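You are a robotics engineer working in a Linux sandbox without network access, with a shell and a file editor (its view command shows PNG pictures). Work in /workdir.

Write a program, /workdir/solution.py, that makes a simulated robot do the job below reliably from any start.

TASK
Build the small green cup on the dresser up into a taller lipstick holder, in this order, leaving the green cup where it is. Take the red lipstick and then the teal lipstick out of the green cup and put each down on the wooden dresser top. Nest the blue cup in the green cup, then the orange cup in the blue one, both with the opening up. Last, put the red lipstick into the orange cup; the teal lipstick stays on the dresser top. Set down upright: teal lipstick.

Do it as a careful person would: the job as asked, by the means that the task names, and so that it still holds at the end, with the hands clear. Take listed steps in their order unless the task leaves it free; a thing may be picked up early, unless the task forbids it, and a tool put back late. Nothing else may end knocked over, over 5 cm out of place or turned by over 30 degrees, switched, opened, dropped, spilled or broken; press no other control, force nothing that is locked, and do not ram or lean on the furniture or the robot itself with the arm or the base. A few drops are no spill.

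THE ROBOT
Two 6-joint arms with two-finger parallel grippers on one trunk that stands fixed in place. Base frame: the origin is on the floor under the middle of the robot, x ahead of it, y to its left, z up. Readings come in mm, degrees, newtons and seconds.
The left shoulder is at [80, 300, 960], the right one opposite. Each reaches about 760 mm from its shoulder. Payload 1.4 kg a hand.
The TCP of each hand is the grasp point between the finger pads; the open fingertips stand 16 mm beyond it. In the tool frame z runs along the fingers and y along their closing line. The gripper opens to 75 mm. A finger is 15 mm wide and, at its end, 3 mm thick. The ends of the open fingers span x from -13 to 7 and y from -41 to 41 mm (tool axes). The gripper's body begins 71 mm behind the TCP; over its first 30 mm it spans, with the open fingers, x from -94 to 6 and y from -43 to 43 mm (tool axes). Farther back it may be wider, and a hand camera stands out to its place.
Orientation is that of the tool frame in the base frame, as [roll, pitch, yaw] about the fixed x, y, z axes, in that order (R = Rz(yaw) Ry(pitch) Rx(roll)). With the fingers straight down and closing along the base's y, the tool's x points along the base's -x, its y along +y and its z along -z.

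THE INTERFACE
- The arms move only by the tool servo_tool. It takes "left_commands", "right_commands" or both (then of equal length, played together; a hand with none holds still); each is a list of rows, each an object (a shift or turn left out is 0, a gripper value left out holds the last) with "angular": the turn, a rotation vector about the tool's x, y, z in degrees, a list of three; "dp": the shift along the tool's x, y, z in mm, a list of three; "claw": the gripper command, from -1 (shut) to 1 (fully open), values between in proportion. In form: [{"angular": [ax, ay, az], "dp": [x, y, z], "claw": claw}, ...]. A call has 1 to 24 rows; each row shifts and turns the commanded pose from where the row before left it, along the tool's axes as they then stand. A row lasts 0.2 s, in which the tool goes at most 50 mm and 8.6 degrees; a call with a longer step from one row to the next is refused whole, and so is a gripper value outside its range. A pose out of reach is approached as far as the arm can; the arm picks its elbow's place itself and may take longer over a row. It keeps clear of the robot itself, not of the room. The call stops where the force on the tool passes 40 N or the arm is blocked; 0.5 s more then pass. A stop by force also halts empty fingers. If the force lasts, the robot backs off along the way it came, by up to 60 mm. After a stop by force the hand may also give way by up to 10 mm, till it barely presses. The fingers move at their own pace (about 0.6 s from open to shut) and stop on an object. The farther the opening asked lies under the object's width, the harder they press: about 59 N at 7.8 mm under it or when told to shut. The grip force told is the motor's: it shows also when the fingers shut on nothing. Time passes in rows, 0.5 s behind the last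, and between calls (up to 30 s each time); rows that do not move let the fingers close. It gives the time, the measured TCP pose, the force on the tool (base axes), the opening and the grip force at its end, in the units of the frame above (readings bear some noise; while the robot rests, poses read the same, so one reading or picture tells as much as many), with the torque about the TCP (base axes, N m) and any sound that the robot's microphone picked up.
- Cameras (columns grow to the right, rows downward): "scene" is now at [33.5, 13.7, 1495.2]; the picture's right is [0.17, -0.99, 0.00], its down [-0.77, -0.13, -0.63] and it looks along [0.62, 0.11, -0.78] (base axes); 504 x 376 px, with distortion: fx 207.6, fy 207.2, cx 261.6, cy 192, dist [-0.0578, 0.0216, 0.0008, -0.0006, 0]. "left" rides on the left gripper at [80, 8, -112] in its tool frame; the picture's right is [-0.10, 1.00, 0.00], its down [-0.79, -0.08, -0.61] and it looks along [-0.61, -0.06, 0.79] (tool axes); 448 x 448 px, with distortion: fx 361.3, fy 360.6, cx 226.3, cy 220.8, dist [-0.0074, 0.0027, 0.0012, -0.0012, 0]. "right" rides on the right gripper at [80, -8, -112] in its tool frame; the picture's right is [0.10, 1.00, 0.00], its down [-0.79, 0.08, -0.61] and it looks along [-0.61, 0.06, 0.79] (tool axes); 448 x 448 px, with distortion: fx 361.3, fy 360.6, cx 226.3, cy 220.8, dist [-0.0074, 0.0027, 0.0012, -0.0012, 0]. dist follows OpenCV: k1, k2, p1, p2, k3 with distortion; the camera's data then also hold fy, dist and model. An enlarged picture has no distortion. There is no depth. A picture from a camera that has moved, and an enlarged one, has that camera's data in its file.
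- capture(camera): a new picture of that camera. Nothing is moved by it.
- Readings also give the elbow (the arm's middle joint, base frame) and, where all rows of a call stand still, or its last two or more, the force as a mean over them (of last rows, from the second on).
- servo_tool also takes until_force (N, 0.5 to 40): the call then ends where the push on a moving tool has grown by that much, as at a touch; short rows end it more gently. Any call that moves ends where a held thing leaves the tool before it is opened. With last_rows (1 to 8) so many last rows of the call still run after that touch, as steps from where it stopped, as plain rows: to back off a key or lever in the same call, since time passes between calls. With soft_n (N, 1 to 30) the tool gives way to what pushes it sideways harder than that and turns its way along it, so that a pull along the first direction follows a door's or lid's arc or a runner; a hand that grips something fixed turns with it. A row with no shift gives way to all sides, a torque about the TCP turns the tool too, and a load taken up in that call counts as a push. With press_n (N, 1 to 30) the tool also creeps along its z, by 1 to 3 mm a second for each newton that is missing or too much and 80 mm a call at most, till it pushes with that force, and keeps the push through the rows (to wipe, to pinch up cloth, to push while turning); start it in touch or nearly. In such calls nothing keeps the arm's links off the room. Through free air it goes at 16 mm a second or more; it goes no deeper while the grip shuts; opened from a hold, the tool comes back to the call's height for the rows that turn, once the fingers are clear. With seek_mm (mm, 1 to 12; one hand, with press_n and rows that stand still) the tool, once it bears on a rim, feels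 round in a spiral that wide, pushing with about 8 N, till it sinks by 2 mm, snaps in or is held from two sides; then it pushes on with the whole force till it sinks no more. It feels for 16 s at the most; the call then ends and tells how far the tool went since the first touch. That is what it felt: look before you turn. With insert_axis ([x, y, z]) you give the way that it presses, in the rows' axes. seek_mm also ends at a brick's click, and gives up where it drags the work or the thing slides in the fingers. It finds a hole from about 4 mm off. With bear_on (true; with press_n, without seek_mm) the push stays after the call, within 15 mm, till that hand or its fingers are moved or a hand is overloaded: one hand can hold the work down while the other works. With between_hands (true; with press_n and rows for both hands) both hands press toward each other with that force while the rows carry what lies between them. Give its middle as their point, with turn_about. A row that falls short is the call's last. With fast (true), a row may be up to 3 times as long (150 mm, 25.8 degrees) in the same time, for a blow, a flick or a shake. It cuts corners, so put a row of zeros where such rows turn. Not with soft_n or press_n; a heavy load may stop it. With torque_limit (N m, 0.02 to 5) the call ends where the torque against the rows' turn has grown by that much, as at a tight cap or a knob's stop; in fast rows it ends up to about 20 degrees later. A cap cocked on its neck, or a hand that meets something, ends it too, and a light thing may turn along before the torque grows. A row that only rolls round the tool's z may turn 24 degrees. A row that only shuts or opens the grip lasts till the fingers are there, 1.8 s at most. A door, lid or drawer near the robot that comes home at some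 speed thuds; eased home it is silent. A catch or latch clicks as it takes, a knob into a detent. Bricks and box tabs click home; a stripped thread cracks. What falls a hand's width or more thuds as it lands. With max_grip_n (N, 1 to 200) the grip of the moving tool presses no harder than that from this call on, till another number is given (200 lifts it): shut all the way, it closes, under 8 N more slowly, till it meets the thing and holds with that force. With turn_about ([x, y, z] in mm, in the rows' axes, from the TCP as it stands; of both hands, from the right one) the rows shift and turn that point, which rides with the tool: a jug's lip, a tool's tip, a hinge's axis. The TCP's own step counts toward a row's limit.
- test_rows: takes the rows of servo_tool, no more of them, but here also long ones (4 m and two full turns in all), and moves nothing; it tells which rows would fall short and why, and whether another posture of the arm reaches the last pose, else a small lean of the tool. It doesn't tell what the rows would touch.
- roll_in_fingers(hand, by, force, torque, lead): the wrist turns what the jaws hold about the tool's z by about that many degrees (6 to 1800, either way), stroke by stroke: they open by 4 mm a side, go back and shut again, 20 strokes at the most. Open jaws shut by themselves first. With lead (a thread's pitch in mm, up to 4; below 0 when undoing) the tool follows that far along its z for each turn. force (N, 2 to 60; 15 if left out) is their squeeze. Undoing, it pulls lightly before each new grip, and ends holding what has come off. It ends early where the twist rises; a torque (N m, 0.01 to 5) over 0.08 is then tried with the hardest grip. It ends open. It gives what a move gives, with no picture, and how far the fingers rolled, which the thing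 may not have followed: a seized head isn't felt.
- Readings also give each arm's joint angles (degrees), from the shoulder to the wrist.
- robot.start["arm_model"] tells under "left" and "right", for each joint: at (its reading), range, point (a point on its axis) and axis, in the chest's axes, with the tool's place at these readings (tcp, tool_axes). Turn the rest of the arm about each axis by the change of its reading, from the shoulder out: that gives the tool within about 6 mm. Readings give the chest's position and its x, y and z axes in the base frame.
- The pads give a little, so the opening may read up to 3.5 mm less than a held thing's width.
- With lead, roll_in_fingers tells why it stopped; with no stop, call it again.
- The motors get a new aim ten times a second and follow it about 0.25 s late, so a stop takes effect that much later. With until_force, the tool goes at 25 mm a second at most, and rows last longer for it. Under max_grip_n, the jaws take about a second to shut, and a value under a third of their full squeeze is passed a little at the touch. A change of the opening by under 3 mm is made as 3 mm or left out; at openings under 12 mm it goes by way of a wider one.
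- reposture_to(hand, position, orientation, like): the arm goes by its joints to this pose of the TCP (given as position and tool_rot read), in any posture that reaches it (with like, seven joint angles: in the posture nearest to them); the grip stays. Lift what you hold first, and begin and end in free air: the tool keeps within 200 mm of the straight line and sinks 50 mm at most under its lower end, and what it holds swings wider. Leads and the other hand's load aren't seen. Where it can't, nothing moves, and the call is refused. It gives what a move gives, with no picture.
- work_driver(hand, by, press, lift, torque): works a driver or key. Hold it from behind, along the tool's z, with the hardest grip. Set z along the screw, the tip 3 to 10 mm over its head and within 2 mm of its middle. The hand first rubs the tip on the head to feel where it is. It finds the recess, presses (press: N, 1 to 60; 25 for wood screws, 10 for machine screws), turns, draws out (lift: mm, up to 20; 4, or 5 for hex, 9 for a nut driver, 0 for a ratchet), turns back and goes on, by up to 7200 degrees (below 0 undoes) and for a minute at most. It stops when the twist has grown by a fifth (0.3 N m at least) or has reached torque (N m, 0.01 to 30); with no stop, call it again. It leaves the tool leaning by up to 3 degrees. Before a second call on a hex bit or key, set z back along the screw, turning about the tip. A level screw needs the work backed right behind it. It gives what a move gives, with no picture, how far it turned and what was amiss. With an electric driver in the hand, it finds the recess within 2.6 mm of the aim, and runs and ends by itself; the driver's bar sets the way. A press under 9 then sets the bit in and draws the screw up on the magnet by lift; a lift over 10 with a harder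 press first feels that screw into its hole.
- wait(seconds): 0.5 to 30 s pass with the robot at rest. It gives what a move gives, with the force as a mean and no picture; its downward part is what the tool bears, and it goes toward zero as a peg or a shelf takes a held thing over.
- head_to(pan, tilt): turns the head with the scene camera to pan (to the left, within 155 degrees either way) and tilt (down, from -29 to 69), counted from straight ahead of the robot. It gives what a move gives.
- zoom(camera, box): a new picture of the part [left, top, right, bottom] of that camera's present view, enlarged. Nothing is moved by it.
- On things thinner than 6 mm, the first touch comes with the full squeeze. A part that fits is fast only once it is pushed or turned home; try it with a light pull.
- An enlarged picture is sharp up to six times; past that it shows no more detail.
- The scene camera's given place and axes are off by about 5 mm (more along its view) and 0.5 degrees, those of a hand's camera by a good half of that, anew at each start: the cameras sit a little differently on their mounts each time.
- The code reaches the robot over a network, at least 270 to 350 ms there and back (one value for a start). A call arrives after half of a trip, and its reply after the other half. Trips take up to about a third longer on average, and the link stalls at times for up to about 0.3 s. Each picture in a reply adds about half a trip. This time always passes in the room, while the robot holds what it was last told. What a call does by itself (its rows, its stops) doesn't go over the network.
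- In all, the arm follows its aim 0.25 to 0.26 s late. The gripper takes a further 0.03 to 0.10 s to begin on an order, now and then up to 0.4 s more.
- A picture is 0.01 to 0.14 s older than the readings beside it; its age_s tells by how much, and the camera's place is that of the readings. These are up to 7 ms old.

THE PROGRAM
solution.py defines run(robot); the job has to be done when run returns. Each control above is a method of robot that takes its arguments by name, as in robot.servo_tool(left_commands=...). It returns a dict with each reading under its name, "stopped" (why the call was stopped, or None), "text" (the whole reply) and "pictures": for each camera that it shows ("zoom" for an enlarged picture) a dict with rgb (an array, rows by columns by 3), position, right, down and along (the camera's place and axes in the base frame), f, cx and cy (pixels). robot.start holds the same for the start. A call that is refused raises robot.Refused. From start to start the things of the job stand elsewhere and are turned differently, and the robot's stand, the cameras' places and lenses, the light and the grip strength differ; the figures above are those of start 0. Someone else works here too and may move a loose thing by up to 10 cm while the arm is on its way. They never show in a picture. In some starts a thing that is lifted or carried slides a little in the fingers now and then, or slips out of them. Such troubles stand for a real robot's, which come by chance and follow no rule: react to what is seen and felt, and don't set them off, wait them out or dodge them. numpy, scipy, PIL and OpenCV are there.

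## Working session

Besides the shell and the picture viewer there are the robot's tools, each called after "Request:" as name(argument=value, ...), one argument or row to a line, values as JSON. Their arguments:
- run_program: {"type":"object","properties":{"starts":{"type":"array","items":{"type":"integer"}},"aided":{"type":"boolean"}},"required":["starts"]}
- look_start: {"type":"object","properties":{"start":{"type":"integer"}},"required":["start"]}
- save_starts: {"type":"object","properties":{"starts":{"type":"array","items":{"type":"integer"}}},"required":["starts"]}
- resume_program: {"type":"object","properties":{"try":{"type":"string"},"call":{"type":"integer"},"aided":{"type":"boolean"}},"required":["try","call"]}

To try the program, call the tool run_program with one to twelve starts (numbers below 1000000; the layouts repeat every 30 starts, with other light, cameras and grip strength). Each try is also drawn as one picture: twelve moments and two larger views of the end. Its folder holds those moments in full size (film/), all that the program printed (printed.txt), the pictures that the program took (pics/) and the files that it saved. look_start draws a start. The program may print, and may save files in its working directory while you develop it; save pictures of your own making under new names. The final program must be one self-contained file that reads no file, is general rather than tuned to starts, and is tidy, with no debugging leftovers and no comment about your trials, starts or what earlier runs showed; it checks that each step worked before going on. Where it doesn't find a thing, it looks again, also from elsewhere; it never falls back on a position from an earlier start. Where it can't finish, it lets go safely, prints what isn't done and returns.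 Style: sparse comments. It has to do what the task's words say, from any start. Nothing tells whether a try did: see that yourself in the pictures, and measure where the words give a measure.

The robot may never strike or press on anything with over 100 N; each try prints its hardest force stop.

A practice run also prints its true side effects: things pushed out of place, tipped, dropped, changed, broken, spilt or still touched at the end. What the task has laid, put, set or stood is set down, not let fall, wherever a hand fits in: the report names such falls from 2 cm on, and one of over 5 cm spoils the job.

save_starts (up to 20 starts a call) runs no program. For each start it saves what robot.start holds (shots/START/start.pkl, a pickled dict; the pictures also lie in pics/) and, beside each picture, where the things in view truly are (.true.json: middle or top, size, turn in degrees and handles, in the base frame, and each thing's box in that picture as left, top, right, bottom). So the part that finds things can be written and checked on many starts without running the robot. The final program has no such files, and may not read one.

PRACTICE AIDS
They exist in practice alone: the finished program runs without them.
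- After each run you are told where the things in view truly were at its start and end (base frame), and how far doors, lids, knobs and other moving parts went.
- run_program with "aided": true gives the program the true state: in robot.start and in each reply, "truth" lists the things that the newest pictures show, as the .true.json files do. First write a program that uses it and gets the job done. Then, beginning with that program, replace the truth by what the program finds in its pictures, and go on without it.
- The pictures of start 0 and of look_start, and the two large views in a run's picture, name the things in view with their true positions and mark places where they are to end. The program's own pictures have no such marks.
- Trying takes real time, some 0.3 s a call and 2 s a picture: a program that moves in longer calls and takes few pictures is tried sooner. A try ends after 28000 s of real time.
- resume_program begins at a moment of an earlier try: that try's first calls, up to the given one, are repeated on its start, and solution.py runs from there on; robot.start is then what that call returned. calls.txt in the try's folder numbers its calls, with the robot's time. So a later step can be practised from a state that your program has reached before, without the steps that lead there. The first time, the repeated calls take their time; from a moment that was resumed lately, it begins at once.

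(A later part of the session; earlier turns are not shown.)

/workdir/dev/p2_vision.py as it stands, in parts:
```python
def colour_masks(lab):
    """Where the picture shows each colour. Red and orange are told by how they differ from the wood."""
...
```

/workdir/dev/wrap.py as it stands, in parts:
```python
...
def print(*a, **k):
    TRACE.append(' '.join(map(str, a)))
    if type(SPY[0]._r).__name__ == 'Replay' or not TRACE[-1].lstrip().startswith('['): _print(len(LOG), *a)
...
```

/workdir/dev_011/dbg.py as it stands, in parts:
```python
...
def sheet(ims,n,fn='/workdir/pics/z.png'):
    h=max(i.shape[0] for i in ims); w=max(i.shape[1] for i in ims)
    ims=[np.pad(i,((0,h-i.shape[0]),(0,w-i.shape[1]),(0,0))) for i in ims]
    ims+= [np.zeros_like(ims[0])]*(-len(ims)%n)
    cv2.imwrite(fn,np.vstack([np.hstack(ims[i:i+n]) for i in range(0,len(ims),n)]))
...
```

```bash
cd /workdir/dev; cat p5_survey.py p6_plan.py
```

```text
def placed(name, middle, axis=UP, holder=None):
    """A thing at rest, with the doubt that goes with the way it rests."""
    thing = Thing(name, middle, axis)
    thing.holder = holder
    if holder:
        thing.doubt = doubt([8, 8, 1], 8) if name in LIPSTICKS else doubt([2, 2, 8], 4)
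    else:
        thing.doubt = doubt([10, 10, 0.3], 0.2) if abs(thing.axis[2]) > 0.9 else doubt([10, 10, 0.3], [1, 1, 15])
    return thing


def lying(name, place, azimuth):
    thing = Thing(name, place)
    taper = (thing.radius - thing.profile[2, 0]) / thing.height * (name in CUPS)
    return placed(name, [*place[:2], TABLE + thing.radius - taper * thing.height / 2], heading(azimuth) + taper * UP)


def stands_free(thing, others):
    """Whether a thing that is said to rest on the dresser keeps out of the others."""
    core = thing.middle + np.outer([-0.4, 0, 0.4], thing.axis) * thing.height
    return bool(thing.holder) or all(other.distance(core).min() > 0.4 * thing.radius for other in others)


class Ground:
    """The dresser top as the head camera shows it: bare wood, and room that other things may fill."""
    CELL = 5.0
    LOW = np.array([350.0, -550.0, TABLE])

    def __init__(self, view, things):
        x, y, z = (low + self.CELL * np.arange(n) for low, n in zip(self.LOW, (110, 230, 44)))
        points = np.stack(np.meshgrid(x, y, z, indexing="ij"), axis=-1)
        bare = view.masks["wood"].astype(np.uint8)
        for thing in things:
            hull = cv2.convexHull(view.pixels(thing.corners()).astype(np.int32))
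            cv2.fillConvexPoly(bare, hull, 1)
            cv2.polylines(bare, [hull], True, 1, 9)
        bare = cv2.morphologyEx(bare, cv2.MORPH_OPEN, np.ones((3, 3), np.uint8))
        free = view.sample(bare, view.pixels(points).reshape(len(x), -1, 2)).reshape(points.shape[:3]) > 0.5
        wood = free[..., 0]
        runs = ndimage.minimum_filter1d(wood, 9, axis=0)
        self.edge = float(np.median(x[runs.argmax(axis=0)[runs.any(axis=0)]]))
        on_top = (x > self.edge + 5)[:, None]
        filled = np.logical_and.accumulate(~free, axis=2) & on_top[..., None]
        self.room = ndimage.distance_transform_edt(~filled) * self.CELL
        self.bare = ndimage.distance_transform_edt(wood & on_top) * self.CELL
        self.places = points[:, :, 0]

    def lookup(self, field, points):
        index = np.round((points[..., :field.ndim] - self.LOW[:field.ndim]) / self.CELL).astype(int)
        return field[tuple(np.moveaxis(np.clip(index, 0, np.array(field.shape) - 1), -1, 0))]

    def height(self, points):
        """How far the points are from the dresser top and the handles below it."""
        gaps = [np.stack([self.edge - out - points[..., 0], points[..., 2] - top]) for out, top in ((12, TABLE), (55, TABLE - 30))]
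        return np.min([np.hypot(*np.maximum(gap, 0)) + np.minimum(gap.max(axis=0), 0) for gap in gaps], axis=0)


class Head:
    def __init__(self, robot):
        self.robot, self.shift, self.aim, self.scores = robot, None, None, {}

    def turn_to(self, pan, tilt):
        if self.aim != (pan, tilt):
            self.robot.head_to(pan=pan, tilt=tilt)
            self.robot.wait(seconds=0.5)
            self.wide = View(self.robot.capture(camera="scene")["pictures"]["scene"])
            self.aim = (pan, tilt)

    def zoom(self, point, width):
        half = np.array([width, width * self.wide.size[1] / self.wide.size[0]]) / 2
        middle = np.clip(self.wide.pixels(point), half, self.wide.size - half)
        box = [int(v) for v in np.r_[middle - half, middle + half]]
        view = View(self.robot.zoom(camera="scene", box=box)["pictures"]["zoom"])
        if self.shift is not None:
            view.pose = view.pose.shifted(self.shift)
        return view

    def guesses(self, view, name, found, near=None):
        """Ways in which the thing could lie under the patches of its colour, the likeliest first."""
        shape = Thing(name, np.zeros(3))
        filled = {cup.holder for cup in found if cup.name in CUPS}
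        cups = [cup for cup in found if cup.name in CUPS and cup.lean < 30 and cup.name not in filled]
        guesses = [placed(name, cup.seat(name), cup.axis, cup.name) for cup in cups if (name, cup.name) in SEAT]
        mask = ndimage.binary_opening(view.masks[name], np.ones((3, 3)))
        mask = ndimage.binary_closing(mask, np.ones((7, 7))).astype(np.uint8)
        count, labels, stats, middles = cv2.connectedComponentsWithStats(mask)
        for i in 1 + np.argsort(-stats[1:, 4])[:8]:
            place = view.at_height(middles[i], TABLE + 30)
            scale = view.f[0] / norm(place - view.pose.p)
            fill = stats[i, 4] / scale ** 2 / (2 * shape.radius * shape.height)
            if not 0.06 < fill < 3 or not 350 < place[0] < 950 or (near is not None and norm(place - near) > 90):
                continue
            rows, columns = np.nonzero(labels == i)
            upper = rows <= rows.min() + 1.3 * shape.radius * scale
            crown = np.array([columns[upper].mean(), rows.min() + 0.72 * shape.radius * scale])
            inset = (shape.height - CAP_LENGTH) / 2 * (name in LIPSTICKS)
            guesses.append(placed(name, view.at_height(middles[i], TABLE + shape.height / 2 + inset) - inset * UP))
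            if name in CUPS:
                guesses.append(placed(name, guesses[-1].middle, -UP))
            else:
                guesses.append(placed(name, view.at_height(crown, TABLE + shape.height) - UP * shape.height / 2))
                for cup in cups:
                    top = view.at_height(crown, cup.seat(name)[2] + shape.height / 2)
                    if norm((top - cup.middle)[:2]) < 55:
                        for foot in (top - UP * shape.height, cup.seat(name) - UP * shape.height / 2):
                            if norm((foot - cup.middle)[:2]) < 20:
                                guesses.append(placed(name, (top + foot) / 2, top - foot, cup.name))
            for azimuth in range(0, 360, 20):
                place = view.at_height(middles[i], TABLE + shape.radius) - inset * heading(azimuth)
                guesses.append(lying(name, place, azimuth))
        guesses = [guess for guess in guesses if stands_free(guess, found)]
        scores = [view.overlap(guess, found, cells=24) + 0.08 * (guess.lean < 30) for guess in guesses]
        return [guesses[i] for i in np.argsort(scores)[::-1] if scores[i] > 0.2]

    def find(self, overview, name, found, views, expected):
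        """The thing as a close view shows it, and that view; None if there is no such thing."""
        known = [placed(name, expected.middle, expected.axis, expected.holder)] if expected else []
        known = [guess for guess in known if guess.holder in (None, *(cup.name for cup in found))
                 and overview.overlap(guess, found) > 0.2]
        tried, best, best_score = [], None, 0.5
        for rough in known + self.guesses(overview, name, found):
            if len(tried) == 4 or best_score > 0.75:
                break
            if any(norm(rough.middle - place) < 70 for place in tried):
                continue
            tried.append(rough.middle)
            view = next((v for v in views if (np.abs(v.pixels(rough.corners()) - v.size / 2) < v.size / 2 - 25).all()), None)
            if view is None:
                view = self.zoom(rough.middle, 84)
                views.append(view)
            guesses = self.guesses(view, name, found, rough.middle)
            upright, fallen = ([g for g in guesses if (g.lean < 30) == kind][:4] for kind in (True, False))
            for guess in [rough] * (rough in known) + upright + fallen:
                (share, count), = view.fit([guess], found, reaches=(12, 8, 5, 4, 3))
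                score = 0.5 * share + 0.5 * view.overlap(guess, found) + 0.05 * (guess.lean < 30)
                if score > best_score and count > 10 and stands_free(guess, found):
                    best, best_score = (guess, view), score
        self.scores[name] = best_score
        return best

    def survey(self, expected):
        """Finds the things and the free ground; what is not found is looked for from other angles."""
        found, views_of = [], {}
        ground = None
        for pan, tilt, width in ((3, 48, 250), (25, 50, 250), (-25, 50, 250)):
            self.turn_to(pan, tilt)
            middle = heading(pan) * 620 + UP * TABLE
            overview, views = self.zoom(middle, width), []
            for name in ("green", "blue", "orange", "teal", "red"):
                result = None if name in views_of else self.find(overview, name, found, views, expected.get(name))
                if result:
                    found.append(result[0])
                    views_of[name] = result[1]
            if self.shift is None:
                self.calibrate(found, views_of, [overview, *views])
            ground = ground or Ground(overview, found)
            if len(found) == len(PROFILES):
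                break
        for thing in found:
            view = views_of[thing.name]
            if thing.name in LIPSTICKS and thing.lean < 11:
                # So slight a lean cannot last.
                thing.middle, thing.axis = thing.top - UP * thing.height / 2, UP
                thing.doubt = doubt([5, 5, 1], 0.2)
            view.fit([thing], [other for other in found if other is not thing], reaches=(5, 4, 3, 3))
            thing.doubt = 2 * view.covariance[:6, :6] + doubt([1.5, 1.5, 0.5], 0.3)
        return {thing.name: thing for thing in found}, ground

    def calibrate(self, found, views_of, views):
        """Corrects the camera's distance from the dresser top by the sizes at which the cups appear."""
        shifts = []
        for cup in found:
            if cup.name in CUPS and cup.lean < 5 and not cup.holder:
                view, loose = views_of[cup.name], cup.with_doubt(20, 0.2)
                view.fit([loose], [other for other in found if other is not cup], reaches=(5, 4, 3, 3))
                ray = loose.middle - view.pose.p
                shifts.append(ray / ray[2] * (cup.middle[2] - loose.middle[2]))
        self.shift = np.median(shifts, axis=0) if shifts else np.zeros(3)
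        for view in views:
            view.pose = view.pose.shifted(self.shift)
        for thing in found:
            ray = thing.middle + self.shift - views[0].pose.p
            thing.middle = thing.middle + self.shift - ray / ray[2] * self.shift[2]


PLATE = [(6, 17.5), (6, 10), (6, 2), (6, -8), (6, -20), (6, -35), (6, -50), (0, 17.3), (-6, 17),
         (-12, 10), (-19, 1), (-27, -8), (-43, -26), (-60, -45)]
# Rows of x, y, z in tool axes, a radius, the clearance wanted and what a touch costs.
BODY = np.array([(x, y, z, 0, 20, 12) for x in (-94, -45, 5) for y in (-58, -20, 20, 58) for z in (-62, -100)]
                + [(80, 0, -113, 17, 24, 15), (45, 0, -108, 12, 22, 12), (-44, 0, -135, 40, 20, 12),
                   (-44, 0, -190, 45, 20, 12)])
STANDOFF = 60.0


def finger_points(narrow, wide):
    """Points, as in BODY, on fingers that sweep between the two openings."""
    return np.array([(x, side * y, z, 0, 3 + (17.5 - z) / 10, 0.6) for x, z in PLATE for side in (-1, 1)
                     for y in np.linspace(narrow / 2, wide / 2 + np.interp(z, (-62, -8, 17), (25, 8, 3.3)),
                                          2 + int((wide - narrow) / 16))])


def travel_points(opening, held):
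    """Points, as in BODY, on the hand and its load, with the wider berth that longer moves need."""
    points = np.vstack([BODY, finger_points(opening, opening)] + [(*p, 0, 16, 12) for p in (held.corners(8) if held else ())])
    return np.column_stack([points[:, :4], points[:, 4] + 8, np.maximum(points[:, 5], 8)])


def grasps(thing):
    """Tool poses that take the thing by its top end, and what each costs for being a slight hold."""
    bites, depths = ((9,), (12, 16, 20)) if thing.name in CUPS else ((3, 6, 9), (11, 16, 22))
    spin, tilt, bite, depth = (v.ravel() for v in np.meshgrid(
        np.radians(np.arange(0, 360, 7.5)), np.radians(np.arange(15, 81, 5)), bites, depths))
    ahead, sin, cos = thing.ring(spin), np.sin(tilt)[:, None], np.cos(tilt)[:, None]
    y, z = np.cross(thing.axis, ahead), ahead * sin - thing.axis * cos
    p = thing.top + thing.axis * (6 * sin + 17.5 * cos - depth[:, None]) + ahead * (bite[:, None] - 6 * cos - 17 * sin)
    slight = 0.6 * ((bites[-1] - bite) / 6) ** 2 + 0.6 * ((depths[-1] - depth) / 11) ** 2
    return p, np.stack([np.cross(y, z), y, z], axis=-1), np.round(np.degrees(tilt)), slight


def ways_out(axes):
    """Directions in which open fingers may leave a thing: straight back, and two steeper ones."""
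    return [unit(steep * UP - axes[..., 2]) for steep in (0, 0.7, 2.5)]


class Planner:
    """Rates tool poses by the arm's reach and by the room that hand and load keep."""

    def __init__(self, things, ground):
        self.things, self.ground = things, ground

    def others(self, name):
        return [thing for thing in self.things.values() if thing.name != name]

    def cost(self, arm, p, axes, points, things):
        cost = arm.strain(p, axes)
        good = cost < 15
        world = p[good, None] + points[:, :3] @ np.swapaxes(axes[good], 1, 2)
        radius, want, harm = points[:, 3:].T
        room = self.ground.lookup(self.ground.room, world) - 2 - radius
        gaps = [thing.distance(world) - radius for thing in things]
        gaps += [self.ground.height(world) - radius, np.maximum(room, world[..., 2] - radius - TABLE - 30)]
        cost[good] += sum(risk(gap, want, harm).max(axis=1, initial=0) for gap in gaps)
        cost[good] += np.minimum(shortfall(room, want), 1).max(axis=1, initial=0)
        cost[~good] += 100
        return cost

    def way_costs(self, arm, p, axes, things):
        points = np.vstack([finger_points(75, 75), BODY])
        return np.array([0.15 * i + np.max([self.cost(arm, p + back * way, axes, points, things)
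                                            for back in (14, 30, STANDOFF)], axis=0)
                         for i, way in enumerate(ways_out(axes))])

    def way_out(self, arm, pose, name):
        return ways_out(pose.axes)[self.way_costs(arm, pose.p[None], pose.axes[None], self.others(name)).argmin()]

    def contact_cost(self, arm, p, axes, raised, thing, extra):
        """The cost of gripping or letting go of the thing at these poses, with the ways there and away."""
        others, width = self.others(thing.name), 2 * thing.radius
        cost = np.maximum(self.cost(arm, p, axes, np.vstack([finger_points(width, 75), BODY]), others),
                          self.cost(arm, *raised, np.vstack([finger_points(width, width), BODY]), others))
        some = np.argsort(cost + extra)[:200]
        total = np.full(len(p), np.inf)
        total[some] = np.maximum(cost[some], self.way_costs(arm, p[some], axes[some], others).min(axis=0))
        return total + extra

    def rise(self, thing):
        """How far the thing has to be lifted to come clear."""
        below = self.things[thing.holder].top[2] if thing.holder else TABLE + 5
        return below + 22 - thing.corners()[:, 2].min()

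    def lifted(self, p, axes, thing):
        """The poses that lift the thing clear. Leaning a lipstick back on its way out of a cup saves reach."""
        leaning = axes @ turn([0, np.radians(-6 * (thing.name in LIPSTICKS and thing.holder is not None)), 0])
        lever = leaning @ np.swapaxes(axes, -1, -2) @ (p - thing.foot)[..., None]
        return thing.foot + lever[..., 0] + self.rise(thing) * UP, leaning

    def picking(self, arm, p, axes, thing, extra):
        return self.contact_cost(arm, p, axes, self.lifted(p, axes, thing), thing, extra)

    def placing(self, arm, held, middles, extra, holder):
        """The best of the tool poses that stand the held thing upright at one of the middles, and its cost."""
        upright = turn_onto(held.axis, UP)
        facing = np.degrees(np.arctan2(*upright[1::-1, 2]))
        axes = turn(np.outer(np.radians(np.arange(-90, 91, 7.5) - facing), UP)) @ upright
        p = (middles[:, None] - axes @ held.middle).reshape(-1, 3)
        axes, extra = np.tile(axes, (len(middles), 1, 1)), np.repeat(extra, len(axes))
        some = np.argsort(arm.strain(p, axes) + extra)[:250]
        p, axes, goal = p[some], axes[some], placed(held.name, middles[0], UP, holder)
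        cost = self.contact_cost(arm, p, axes, (p + self.rise(goal) * UP, axes), goal, extra[some])
        return Pose(p[cost.argmin()], axes[cost.argmin()]), cost.min()

    def transfer(self, arms, thing, middles, extra, holder):
        """The best arm, its pose for taking the thing and its pose for putting it down."""
        p, axes, tilts, slight = grasps(thing)
        options = []
        for arm in arms:
            cost = arm.strain(p, axes) + slight + 200
            some = cost < 210
            cost[some] = self.picking(arm, p[some], axes[some], thing, slight[some])
            for tilt in np.unique(tilts):
                i = np.argmin(np.where(tilts == tilt, cost, np.inf))
                options.append((cost[i], arm, Pose(p[i], axes[i])))
        best = (np.inf,)
        for cost, arm, pick in sorted(options, key=lambda option: option[0]):
            if cost < best[0]:
                put, more = self.placing(arm, thing.moved(pick.inverse()), middles, extra, holder)
                best = min(best, (cost + more, arm, pick, put), key=lambda option: option[0])
        return best

    def spots(self, thing, later=()):
        """Free places on the bare wood for the thing, and their costs; `later` are the moves to come."""
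        ground = self.ground
        places = ground.places[::3, ::3].reshape(-1, 3)
        way = np.linalg.norm((places - thing.middle)[:, :2], axis=1)
        margin = np.min([ground.lookup(ground.bare, places)]
                        + [other.distance(places + 20 * UP) for other in self.others(thing.name)], axis=0) - thing.radius
        good = (margin > 12) & (way < 350)
        if not good.any():
            raise Setback("there is no free place on the dresser top")
        middles = places[good] + UP * thing.height / 2
        cost = 2 * shortfall(margin[good], 50) + way[good] / 400
        shape = Thing(thing.name, np.zeros(3))
        for points in later:
            gap = shape.distance(points - middles[:, None]).min(axis=1)
            cost += np.minimum(shortfall(gap, 45), 1.5)
        some = np.argsort(cost)[:60]
        return middles[some], cost[some]

    def swept(self, arms, name, holder):
        """Points that hand and load will pass when that thing is put into that cup."""
        thing = self.things[name]
        _, _, pick, put = self.transfer(arms, thing, self.things[holder].seat(name)[None], [0], holder)
        points = np.vstack([BODY[:, :3], finger_points(75, 75)[::4, :3], thing.moved(pick.inverse()).corners(4)])
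        poses = [pose.shifted(-back * pose.axes[:, 2]) for pose in (pick, put) for back in (0, STANDOFF)]
        poses += [pick.toward(put, part).shifted(30 * UP) for part in np.linspace(0, 1, 7)]
        return np.vstack([pose.apply(points) for pose in poses])

    def shadow(self, eye):
        """Points that the finished stack will hide from the head camera."""
        corners = np.vstack([self.things["green"].corners(6) + height * UP for height in (0, 70)])
        points = np.vstack([corners + way * unit(corners - eye) for way in range(0, 200, 25)])
        return points[points[:, 2] > TABLE]

    def rate(self, arm, poses):
        return self.cost(arm, np.array([pose.p for pose in poses]), np.array([pose.axes for pose in poses]),
                         travel_points(arm.opening, arm.held), list(self.things.values()))

    def route(self, arm, goal):
        """Waypoints to the goal: straight there, or by way of higher places or ones nearer to the shoulder."""
        start = arm.pose
        level = max(start.p[2], goal.p[2])

        def via(end, rise, pull):
            return Pose([*(end.p - pull * unit((end.p - arm.base) * [1, 1, 0]))[:2], level + rise], end.axes)

        def leg_cost(a, b):
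            length = max(a.gap(b)[0], 2 * a.gap(b)[1])
            count = int(length / 12) + 1
            return length * (1 / 600 + self.rate(arm, [a.toward(b, (i + 0.5) / count) for i in range(count)]).mean() / 50)

        options = [(leg_cost(start, goal), [goal])]
        for rise in (0, 20, 45, 80, 130):
            firsts, lasts = ([via(end, rise, pull) for pull in (0, 30, 80)] for end in (start, goal))
            leave, arrive = [leg_cost(start, a) for a in firsts], [leg_cost(b, goal) for b in lasts]
            for i, j in ((0, 0), (1, 0), (0, 1), (1, 1), (2, 0), (0, 2), (2, 2)):
                options.append((leave[i] + leg_cost(firsts[i], lasts[j]) + arrive[j] + 0.05, [firsts[i], lasts[j], goal]))
            options += [(leave[i] + leg_cost(firsts[i], goal) + 0.02, [firsts[i], goal]) for i in (0, 1)]
            options += [(leg_cost(start, lasts[j]) + arrive[j] + 0.02, [lasts[j], goal]) for j in (0, 1)]
        return min(options, key=lambda option: option[0])[1]

    def lookout(self, arm, hover, cup):
        """A pose near the hovering one from which the hand camera sees the cup past the load."""
        ahead, side = unit(hover.axes[:, 2] * [1, 1, 0]), hover.axes[:, 1]
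        offsets = (65, -65, 50, -50) if arm.held.name in CUPS else (35, -35)
        poses = [hover.shifted(y * side - back * ahead + up * UP) for y in offsets for back in (75, 55, 95) for up in (0, 20)]
        start = arm.pose.p
        cost = self.rate(arm, poses) + [norm(pose.p - start) / 1000 + 0.02 * i for i, pose in enumerate(poses)]
        return poses[cost.argmin()]
```

```bash
cd /workdir/dev; cat p7_job.py wrap.py mk.sh dbg.py
```

```text
class Job:
    def __init__(self, robot):
        self.head = Head(robot)
        self.arms = [Arm(robot, side) for side in ("left", "right")]
        self.things, self.plan = {}, None

    def survey(self):
        self.things, ground = self.head.survey(self.things)
        self.plan = Planner(self.things, ground)

    def next_step(self):
        """The thing to move next and the cup that it goes into, None standing for the dresser top."""
        missing = [name for name in PROFILES if name not in self.things]
        if missing:
            raise Setback(f"the {missing[0]} one is not to be seen")
        red, teal, blue, orange = (self.things[name] for name in ("red", "teal", "blue", "orange"))
        stacked = blue.holder == "green" and orange.holder == "blue"
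        if red.holder and not (stacked and red.holder == "orange"):
            return "red", None
        if teal.holder or teal.lean > 10:
            return "teal", None
        if orange.holder and not stacked:
            return "orange", None
        for name, cup in (("blue", "green"), ("orange", "blue"), ("red", "orange")):
            if self.things[name].holder != cup:
                return name, cup
        return None

    def goals(self, thing, cup):
        if cup:
            return self.things[cup].seat(thing.name)[None], [0]
        later = [self.plan.swept(self.arms, name, "green") for name in ("blue", "orange", "red")
                 if name != thing.name and not self.things[name].holder]
        return self.plan.spots(thing, later + [self.plan.shadow(self.head.wide.pose.p)])

    def transfer(self, name, cup):
        thing = self.things[name]
        middles, extra = self.goals(thing, cup)
        cost, arm, pick, _ = self.plan.transfer(self.arms, thing, middles, extra, cup)
        if cost > 30:
            raise Setback(f"no hand can take the {name} one")
        self.take(arm, thing, pick)
        if cup:
            self.put_in(arm, self.things[cup])
        else:
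            self.put_down(arm, middles, extra)
        arm.move(self.plan.route(arm, arm.rest), pace=35)

    def company(self, thing):
        """The thing, and whatever is in one stack with it."""
        def root(other):
            return root(self.things[other.holder]) if other.holder else other

        return [thing] + [other for other in self.plan.others(thing.name) if root(other) is root(thing)]

    def look(self, arm, thing=None):
        seen = arm.look(list(self.things.values()), self.company(thing) if thing else ())
        for other in self.arms:
            if not other.has_looked:
                other.error[6:] = arm.error[6:]
        if thing and seen is False:
            raise Setback(f"the {thing.name} one is not where it was")
        return seen

    def take(self, arm, thing, pick):
        offset, way = pick.p - thing.top, self.plan.way_out(arm, pick, thing.name)

        def goal(back):
            return Pose(thing.top + offset + back * way, pick.axes)

        def cost():
            return self.plan.picking(arm, goal(0).p[None], pick.axes[None], thing, 0)[0]

        planned = cost()
        arm.move(self.plan.route(arm, goal(STANDOFF + 10)))
        self.look(arm, thing)
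        if cost() > 1.5 * planned + 1.5:
            raise Setback(f"the {thing.name} one is harder to reach than it seemed")
        arm.move([goal(28)], pace=15)
        self.look(arm, thing)
        for _ in range(4):
            arm.home_in(goal(0))
            self.look(arm, thing)
            if arm.miss(goal(0)) < 2:
                break
        arm.grip(0, max_grip_n=14 if thing.name in CUPS else 20)
        if abs(arm.opening - 2 * thing.radius + 2) > 6:
            raise Setback(f"the fingers have not closed on the {thing.name} one")
        raised = Pose(*self.plan.lifted(arm.pose.p, arm.pose.axes, thing))
        arm.held = thing.moved(arm.pose.inverse())
        arm.held.middle[1] = 0
        del self.things[thing.name]
        arm.move([raised.shifted(3 * UP)], pace=12)
        self.look(arm)

    def put_down(self, arm, middles, extra):
        put, _ = self.plan.placing(arm, arm.held, middles, extra, None)
        middle = put.apply(arm.held.middle)
        arm.move(self.plan.route(arm, put.shifted(30 * UP)), pace=14)
        self.look(arm)
        arm.move([arm.holding_at(middle + 9 * UP)], pace=8)
        self.look(arm)
        self.let_go(arm, middle, None)

    def put_in(self, arm, cup):
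        name = arm.held.name
        depth = (cup.top - cup.seat(name))[2] + arm.held.height / 2

        def hover():
            return self.plan.placing(arm, arm.held, cup.seat(name)[None], [0], cup.name)[0].shifted((depth + 18) * UP)

        arm.move(self.plan.route(arm, self.plan.lookout(arm, hover(), cup)), pace=14)
        if not self.look(arm, cup):
            raise Setback(f"the {cup.name} one is out of the hand camera's sight")
        arm.move(self.plan.route(arm, hover()), pace=12)
        for _ in range(4):
            arm.home_in(arm.holding_at(cup.seat(name) + (depth + 7) * UP))
            self.look(arm, cup)
            if arm.miss(arm.holding_at(cup.seat(name) + (depth + 7) * UP)) < (2 if name in CUPS else 4):
                break
        arm.move([arm.holding_at(cup.seat(name) + 8 * UP)], pace=6)
        self.look(arm)
        self.let_go(arm, cup.seat(name), cup.name)

    def let_go(self, arm, middle, holder):
        name = arm.held.name
        arm.lower(arm.pose.apply(arm.held.middle)[2] - middle[2] + (-1 if holder else 8))
        if arm.pose.apply(arm.held.middle)[2] - middle[2] > 12:
            raise Setback(f"the {name} one has met something on its way down")
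        arm.held = None
        arm.grip(75)
        self.things[name] = placed(name, middle, UP, holder)
        arm.move([arm.pose.shifted(STANDOFF * self.plan.way_out(arm, arm.pose, name))], pace=12)

    def withdraw(self, arm):
        """Takes the hand away from the dresser; what it still holds is put down first."""
        if arm.pose.gap(arm.rest)[0] < 40:
            return
        if arm.held and arm.opening > 10:
            arm.move([arm.pose.shifted(20 * UP)], pace=10)
            self.put_down(arm, *self.plan.spots(arm.held.moved(arm.pose)))
        else:
            arm.held = None
            arm.grip(75)
            arm.move([arm.pose.shifted(30 * self.plan.way_out(arm, arm.pose, None))], pace=12)
        arm.move(self.plan.route(arm, arm.rest), pace=35)

    def work(self):
        for arm in self.arms:
            arm.move([arm.rest])
        for _ in range(12):
            try:
                for arm in self.arms:
                    self.withdraw(arm)
                self.survey()
                step = self.next_step()
                if not step:
                    return
                self.transfer(*step)
            except Setback as setback:
                print(f"Looking again: {setback}.")


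def run(robot):
    Job(robot).work()


# ---- dev only
import pickle, traceback, time
_run = run
LOG, NOTES = [], []
class Spy:
    def __init__(s, robot): s._r = robot; s.start = robot.start; s.Refused = robot.Refused; s.n = 0; s.truth = robot.start.get('truth')
    def __getattr__(s, name):
        def call(**kw):
            r = getattr(s._r, name)(**kw); s.n += 1
            LOG.append((name, kw, r))
            if r.get('truth'): s.truth = r['truth']
            if r.get('stopped'): print('STOP', s.n, r['stopped'])
            return r
        return call
def trace(cls, name, fmt):
    f = getattr(cls, name)
    def g(self, *a, **k):
        try:
            r = f(self, *a, **k)
        except Setback as e:
            print(f'  [{len(LOG)}] {name} setback: {e}', getattr(self, 'last', '') if name == 'look' else ''); raise
        t = fmt(self, r, *a, **k)
        if t: print(f'[{len(LOG)}] {t}')
        return r
    setattr(cls, name, g)
def r1(v): return np.round(np.asarray(v, float), 1).tolist()
def azt(P): z = P.axes[:, 2]; return f'{r1(P.p)} az {np.degrees(np.arctan2(z[1], z[0])):.0f} tilt {np.degrees(np.arccos(-z[2])):.0f}'
trace(Job, 'survey', lambda s, r: 'survey ' + ' '.join(f'{n}:{t.holder}{r1(t.middle)}/{t.lean:.0f}/{s.head.scores[n]:.2f}' for n, t in s.things.items()))
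trace(Job, 'take', lambda s, r, arm, thing, pick: f'took {thing.name} {arm.side} {azt(pick)} opening {arm.opening}')
trace(Job, 'let_go', lambda s, r, arm, m, h: f'let go at {r1(m)} in {h}')
SPY = [None]
def true_of(name):
    T = SPY[0].truth or []
    c = [t for t in T if t['name'] == ('dosing cup' if name == 'blue' else 'stacking cup' if name in CUPS else 'lid')]
    return c
def held_text(s):
    if not s.held: return ''
    h = s.held.moved(s.pose); t = f' held {r1(s.held.middle)} lean {h.lean:.1f} {np.round(s.last_held, 2).tolist()}'
    c = true_of(h.name); m = h.middle if h.name in CUPS else h.top - 24 * h.axis
    if c:
        k = min(c, key=lambda k: norm(k['centre'] - m)); t += f" TRUE-est {r1(k['centre'] - m)} tilt {k['tilt']}"
    return t
trace(Arm, 'look', lambda s, r, things, focus=(): f'  look {r} {azt(s.pose)} err {r1(s.pose.p - s.read.p)}' + (f' sc {np.round(s.last[0], 2).tolist()} chi {s.last[1]:.0f} n {s.last[2].round().tolist()}' if r is not None else '') + held_text(s))
trace(Arm, 'move', lambda s, r, w, pace=0, learn=True: learn and f'    move {len(w)} miss {r1(s.pose.p - w[-1].p)} {s.pose.gap(w[-1])[1]:.1f}')
_lower = Arm.lower
def lower(s, depth):
    n = len(LOG); z = s.pose.p[2]; dz = z - s.read.p[2]
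    r = _lower(s, depth)
    print(f'[{len(LOG)}]     lower of {depth:.1f}:', r1([l[2][s.side + '_position'][2] + dz - z for l in LOG[n:]]), 'middle', r1(s.pose.apply(s.held.middle)))
    return r
Arm.lower = lower
_print = print
TRACE = []
def print(*a, **k):
    TRACE.append(' '.join(map(str, a)))
    if type(SPY[0]._r).__name__ == 'Replay' or not TRACE[-1].lstrip().startswith('['): _print(len(LOG), *a)
def run(robot):
    spy = SPY[0] = Spy(robot)
    try:
        _run(spy)
    except Exception:
        print(traceback.format_exc())
    finally:
        if type(robot).__name__ != 'Replay':
            for _, _, r in LOG:
                for p in r.get('pictures', {}).values(): p['rgb'] = None
                r.pop('text', None)
            open('trace.txt', 'w').write('\n'.join(TRACE) + '\n')
            pickle.dump((dict(robot.start), LOG), open('log.pkl', 'wb'))
#!/bin/bash
cd /workdir/dev
if [ "$1" = final ]; then cat p[0-9]_*.py > ../solution.py; else cat p[0-9]_*.py wrap.py > ../solution.py; fi
python3 -m py_compile ../solution.py && wc -l ../solution.py
import pickle,cv2,numpy as np,sys
import glob
def lib():
    g={}
    exec(compile(''.join(open(f).read() for f in sorted(glob.glob('/workdir/dev/p[0-9]_*.py'))),'lib','exec'),g); return g
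globals().update(lib())
def load(s,run='007'): return pickle.load(open(f'/workdir/runs/{run}_start{s}/log.pkl','rb'))
def draw(v,things,scale=1,flip=False,crop=None,text=None):
    im=v.rgb[...,::-1].copy(); im[v.hidden>0]=im[v.hidden>0]//2+40
    im=cv2.resize(im,None,fx=scale,fy=scale,interpolation=cv2.INTER_CUBIC)
    for t in things:
        p,n,f,w=v.edges(t,things,3)
        for u,ff,ww in zip(v.pixels(p),f,w):
            ok=ww>0 and np.linalg.norm(u-ff)<1.5
            q=(u+.5)*scale-.5
            cv2.circle(im,(int(round(q[0])),int(round(q[1]))),1 if scale>1.2 else 0,(255,255,255) if ok else (255,0,255),-1)
    if crop:
        c=v.pixels(np.mean([t.middle for t in things],0))*scale
        im=cv2.getRectSubPix(im,crop,(float(round(c[0])),float(round(c[1]))))
    if flip: im=np.ascontiguousarray(im[::-1,::-1])
    if text: cv2.putText(im,text,(3,14),0,0.45,(0,255,255),1)
    return im
def sheet(ims,n,fn='/workdir/pics/z.png'):
    h=max(i.shape[0] for i in ims); w=max(i.shape[1] for i in ims)
    ims=[np.pad(i,((0,h-i.shape[0]),(0,w-i.shape[1]),(0,0))) for i in ims]
    ims+= [np.zeros_like(ims[0])]*(-len(ims)%n)
    cv2.imwrite(fn,np.vstack([np.hstack(ims[i:i+n]) for i in range(0,len(ims),n)]))
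def truth_things(T,red_first=None):
    out={}
    lids=[]
    for t in T:
        if t['name']=='dosing cup': out['blue']=Thing('blue',t['centre'])
        if t['name']=='stacking cup':
            n='green' if t['size'][0]>62 else 'orange'; out[n]=Thing(n,t['centre'])
            if n=='green': yaw=t['yaw']
    for n in out: out[n].middle[2]=TABLE+out[n].height/2
    g=out['green'].middle
    for n,sg in (('red',1),('teal',-1)):
        out[n]=Thing(n,g+sg*11.4*heading(yaw+90)); out[n].middle[2]=921-out[n].height/2
    return out
def load2(name):
    st,log=pickle.load(open(glob.glob(f'/workdir/runs/{name}*/log.pkl')[0],'rb'))
    files=iter(sorted(glob.glob(glob.glob(f'/workdir/runs/{name}*/pics')[0]+'/*.png'),key=lambda f:int(f.split('/')[-1].split('_')[0]))[3:])
    for _,_,r in log:
        for p in r.get('pictures',{}).values():
            if p['rgb'] is None: p['rgb']=np.ascontiguousarray(cv2.imread(next(files))[...,::-1])
    return st,log
class Replay:
    replay=True
    class Refused(Exception): pass
    class End(BaseException): pass
    def __init__(s,name,upto=10**9): s.start,s.log=load2(name); s.n=0; s.upto=upto
    def __getattr__(s,name):
        def call(**kw):
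            if s.n>=min(len(s.log),s.upto) or s.log[s.n][0]!=name: raise Replay.End(f'diverged at {s.n+1} {name}')
            s.n+=1; return s.log[s.n-1][2]
        return call
import json
def pic(run,n):
    f=glob.glob(f'/workdir/runs/{run}*/pics/{n:03d}_*.png')[0]
    d=json.load(open(f[:-4]+'.json')); d['rgb']=np.ascontiguousarray(cv2.imread(f)[...,::-1]); return d
```

```bash
cd /workdir/dev; ls ../runs | grep -v _start | tail -5; ls ../runs | grep 013; cat t15.py; cat > t18.py <<'E'
from dbg import *
ims=[]
for d in sorted(glob.glob('/workdir/runs/01[23]_start*')):
    n=d.split('/')[-1]
    f=sorted(glob.glob(d+'/pics/*zoom*.png'))[0]
    im=cv2.imread(f)
    lab=cv2.cvtColor(im[...,::-1].astype(np.float32)/255,cv2.COLOR_RGB2Lab)
    m=colour_masks(lab)['wood']
    print(n,im.shape,np.median(im[m],0)[::-1],np.median(lab[m],0).round(1))
    im=cv2.resize(im,(336,250),interpolation=cv2.INTER_AREA); cv2.putText(im,n,(3,14),0,.45,(0,255,255),1)
    ims.append(im)
sheet(ims,5)
E
python3 t18.py
```

```text
013_start3000
013_start3002
013_start3008
013_start3009
013_start3010
013_start3011
013_start3012
013_start3013
013_start3014
013_start3016
013_start3023
013_start3026
from dbg import *
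st,log=load2('011_start23')
v=View(log[30][2]['pictures']['zoom'])
def hcl(v,m):
    L,a,b=v.lab[m].T; return np.c_[L,np.degrees(np.arctan2(b,a))%360,np.hypot(a,b)]
m=np.zeros(v.rgb.shape[:2],bool); m[135:185,215:285]=1
print(np.percentile(hcl(v,m),[2,20,50,98],axis=0).round().T)
allb={n:[] for n in('blue','teal')}
for s in range(30):
    st=pickle.load(open(f'/workdir/shots/{s}/start.pkl','rb'))
    T=json.load(open(f'/workdir/shots/{s}/pics/000_scene.true.json'))['things']
    th=truth_things(T); v=View(st['pictures']['scene'])
    for n in allb:
        t=th[n]; g=v.grid([t],4,1); sh=v.best_shift([t],[],reach=6,step=1)
        seen=v.first_seen(g,[t]+[o for o in th.values() if o is not t],coloured=True)==0
        seen=ndimage.binary_erosion(seen,iterations=2 if n=='blue' else 1)
        px=np.round(g[seen]+sh).astype(int); m=np.zeros(v.rgb.shape[:2],bool); m[px[:,1],px[:,0]]=1
        allb[n].append(hcl(v,m))
for n in allb:
    A=np.vstack(allb[n]); print(n)
    for lo in range(20,100,10):
        k=(A[:,0]>=lo)&(A[:,0]<lo+10)
        if k.sum()>3: print(lo,k.sum(),'hue',np.percentile(A[k,1],[2,10,50,90,98]).round(),'chroma',np.percentile(A[k,2],[2,50,98]).round())
012_start1 (376, 504, 3) [157. 106.  53.] [49.  15.5 37.6]
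012_start18 (376, 504, 3) [167. 111.  54.] [51.5 16.8 40.3]
012_start2 (376, 504, 3) [129.  86.  47.] [40.5 13.1 30. ]
012_start23 (376, 504, 3) [166. 116.  65.] [52.8 14.  36.1]
012_start24 (376, 504, 3) [122.  80.  34.] [37.6 13.2 33.4]
012_start29 (376, 504, 3) [136.  93.  51.] [43.  12.9 30.9]
012_start3 (376, 504, 3) [143. 100.  60.] [45.8 12.6 29.9]
012_start4 (376, 504, 3) [138.  93.  45.] [43.2 13.6 34.7]
012_start5 (376, 504, 3) [117.  77.  33.] [36.1 12.1 32.3]
012_start6 (376, 504, 3) [136.  90.  51.] [42.5 14.3 30.6]
012_start7 (376, 504, 3) [149.  98.  56.] [46.1 16.1 32.1]
012_start8 (376, 504, 3) [123.  78.  34.] [37.3 14.2 32.9]
013_start3000 (376, 504, 3) [122.  74.  34.] [36.2 16.3 31.9]
013_start3002 (376, 504, 3) [139.  94.  50.] [43.8 13.7 32.7]
013_start3008 (376, 504, 3) [124.  81.  36.] [38.3 13.  33.1]
013_start3009 (376, 504, 3) [128.  90.  44.] [41.2 10.3 32.3]
013_start3010 (376, 504, 3) [137.  93.  53.] [43.2 13.9 30.6]
013_start3011 (376, 504, 3) [108.  70.  31.] [33.2 12.2 29.2]
013_start3012 (376, 504, 3) [125.  87.  51.] [40.  11.5 27. ]
013_start3013 (376, 504, 3) [131.  94.  64.] [42.9 11.2 23.6]
013_start3014 (376, 504, 3) [138.  93.  55.] [43.3 14.  29.5]
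013_start3016 (376, 504, 3) [149. 100.  59.] [46.7 15.3 31.1]
013_start3023 (376, 504, 3) [137.  91.  48.] [42.8 14.5 32.4]
013_start3026 (376, 504, 3) [121.  86.  48.] [39.2  9.8 27.9]
```

View /workdir/pics/z.png

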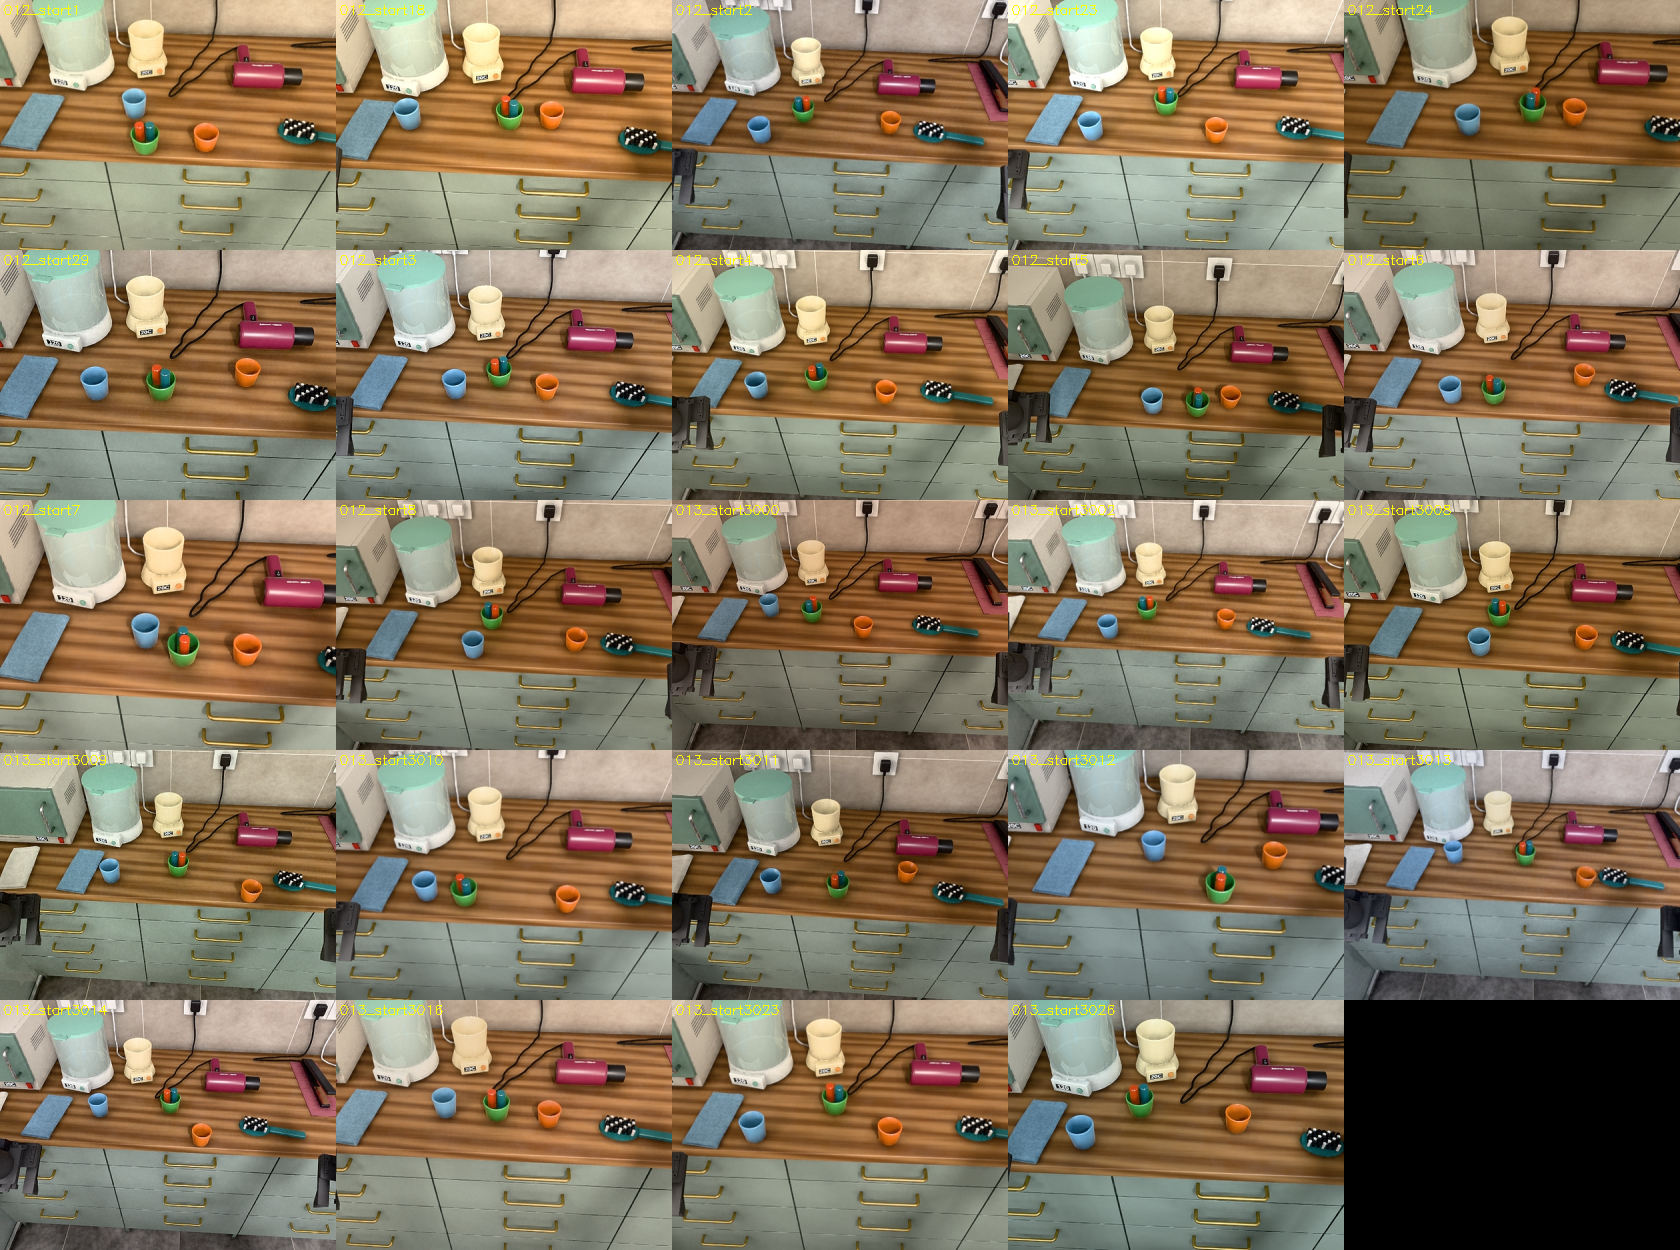

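```bash
cd /workdir/dev; cat t17.py; grep -n -B4 setback ../runs/013_start3002/trace.txt | cut -c1-260; echo; grep -n -B4 setback ../runs/013_start3008/trace.txt | cut -c1-260;echo; grep -n -B5 setback ../runs/013_start3014/trace.txt | cut -c1-260; python3 t17.py 013_start3002:106,108,130 013_start3008:94 013_start3014:133,135,147
```

```text
from dbg import *
ims=[]
for a in sys.argv[1:]:
    run,ns=a.split(':'); st,log=load2(run)
    for n in ns.split(','):
        for cam,p in log[int(n)-1][2].get('pictures',{}).items():
            im=np.ascontiguousarray(p['rgb'][::-1,::-1,::-1] if cam in('left','right') else p['rgb'][...,::-1])
            cv2.putText(im,run[-4:]+':'+n,(3,14),0,0.5,(0,255,255),1); ims.append(im)
sheet(ims,3)
76-[104]     move 1 miss [0.1, 1.0, -6.3] 0.9
77-[105]   look None [624.0, -122.1, 912.1] az -15 tilt 70 err [-5.4, -6.5, 1.2] held [18.8, 0.2, 18.3] lean 2.8 [0.77, 0.89, 1.68, 1.37]
78-[105] took orange left [624.6, -124.0, 887.6] az -15 tilt 70 opening 54.3
79-[107]     move 2 miss [-0.3, -0.9, -5.5] 0.5
80:  [108] look setback: the orange one is not seen in the hand (array([0.80194676]), np.float64(0.24069136128197194), array([128.000001]))
--
94-[127]     move 1 miss [-0.1, 0.1, 1.0] 0.2
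95-[128]   look True [570.4, 220.9, 894.6] az -7 tilt 65 err [-1.5, -1.1, 3.1] sc [0.66] chi 0 n [128.0]
96-[129]     move 1 miss [0.4, 0.7, 0.6] 0.3
97-[130]   look False [595.9, 218.3, 881.4] az -7 tilt 65 err [-1.6, -1.4, 3.0] sc [0.49] chi 1 n [126.0]
98:  [130] take setback: the orange one is not where it was 

65-[91]     move 1 miss [-0.6, -0.8, -1.9] 0.4
66-[92]   look True [526.3, -176.5, 890.1] az 7 tilt 70 err [-6.8, 0.4, 12.5] sc [0.51] chi 0 n [128.0]
67-[93]     move 1 miss [1.1, -0.3, 1.4] 0.4
68-[94]   look False [555.4, -174.2, 883.8] az 7 tilt 70 err [-6.8, 0.6, 12.9] sc [0.41] chi 0 n [126.0]
69:  [94] take setback: the orange one is not where it was 

107-[135]     move 1 miss [-0.4, -0.2, -0.7] 0.2
108-[136]   look True [683.3, 35.3, 969.7] az -23 tilt 68 err [9.8, 8.4, -14.7] sc [0.91] chi 0 n [122.0] held [10.0, 0.1, 14.3] lean 0.1 [0.68, 0.68, 0.14, 0.14]
109-[137]     move 1 miss [-0.4, -0.5, 4.5] 0.7
110-[138]   look True [683.3, 35.6, 957.3] az -23 tilt 69 err [10.0, 8.8, -14.2] sc [0.91] chi 0 n [44.0] held [9.8, 0.1, 14.4] lean 0.6 [0.55, 0.6, 1.46, 0.87]
111-[141]     lower of 11.6: [0.0, -0.4, 0.6] middle [695.8, 29.9, 943.8]
112:  [141] let_go setback: the orange one has met something on its way down 
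113-Looking again: the orange one has met something on its way down.
114-[142]     move 1 miss [-0.0, -0.3, -0.5] 0.2
115-[144]     move 3 miss [0.3, 2.4, -2.3] 0.7
116-[145]   look True [608.5, 112.0, 905.5] az -7 tilt 68 err [8.1, 7.6, -13.9] sc [0.93] chi 0 n [115.0] held [10.3, 0.3, 13.5] lean 8.0 [0.34, 0.81, 7.46, 0.69]
117-[146]     move 1 miss [-0.8, -0.1, -1.1] 0.7
118:  [147] look setback: the orange one is not seen in the hand (array([0.9281424]), np.float64(0.24487693714398903), array([115.000001]))
```

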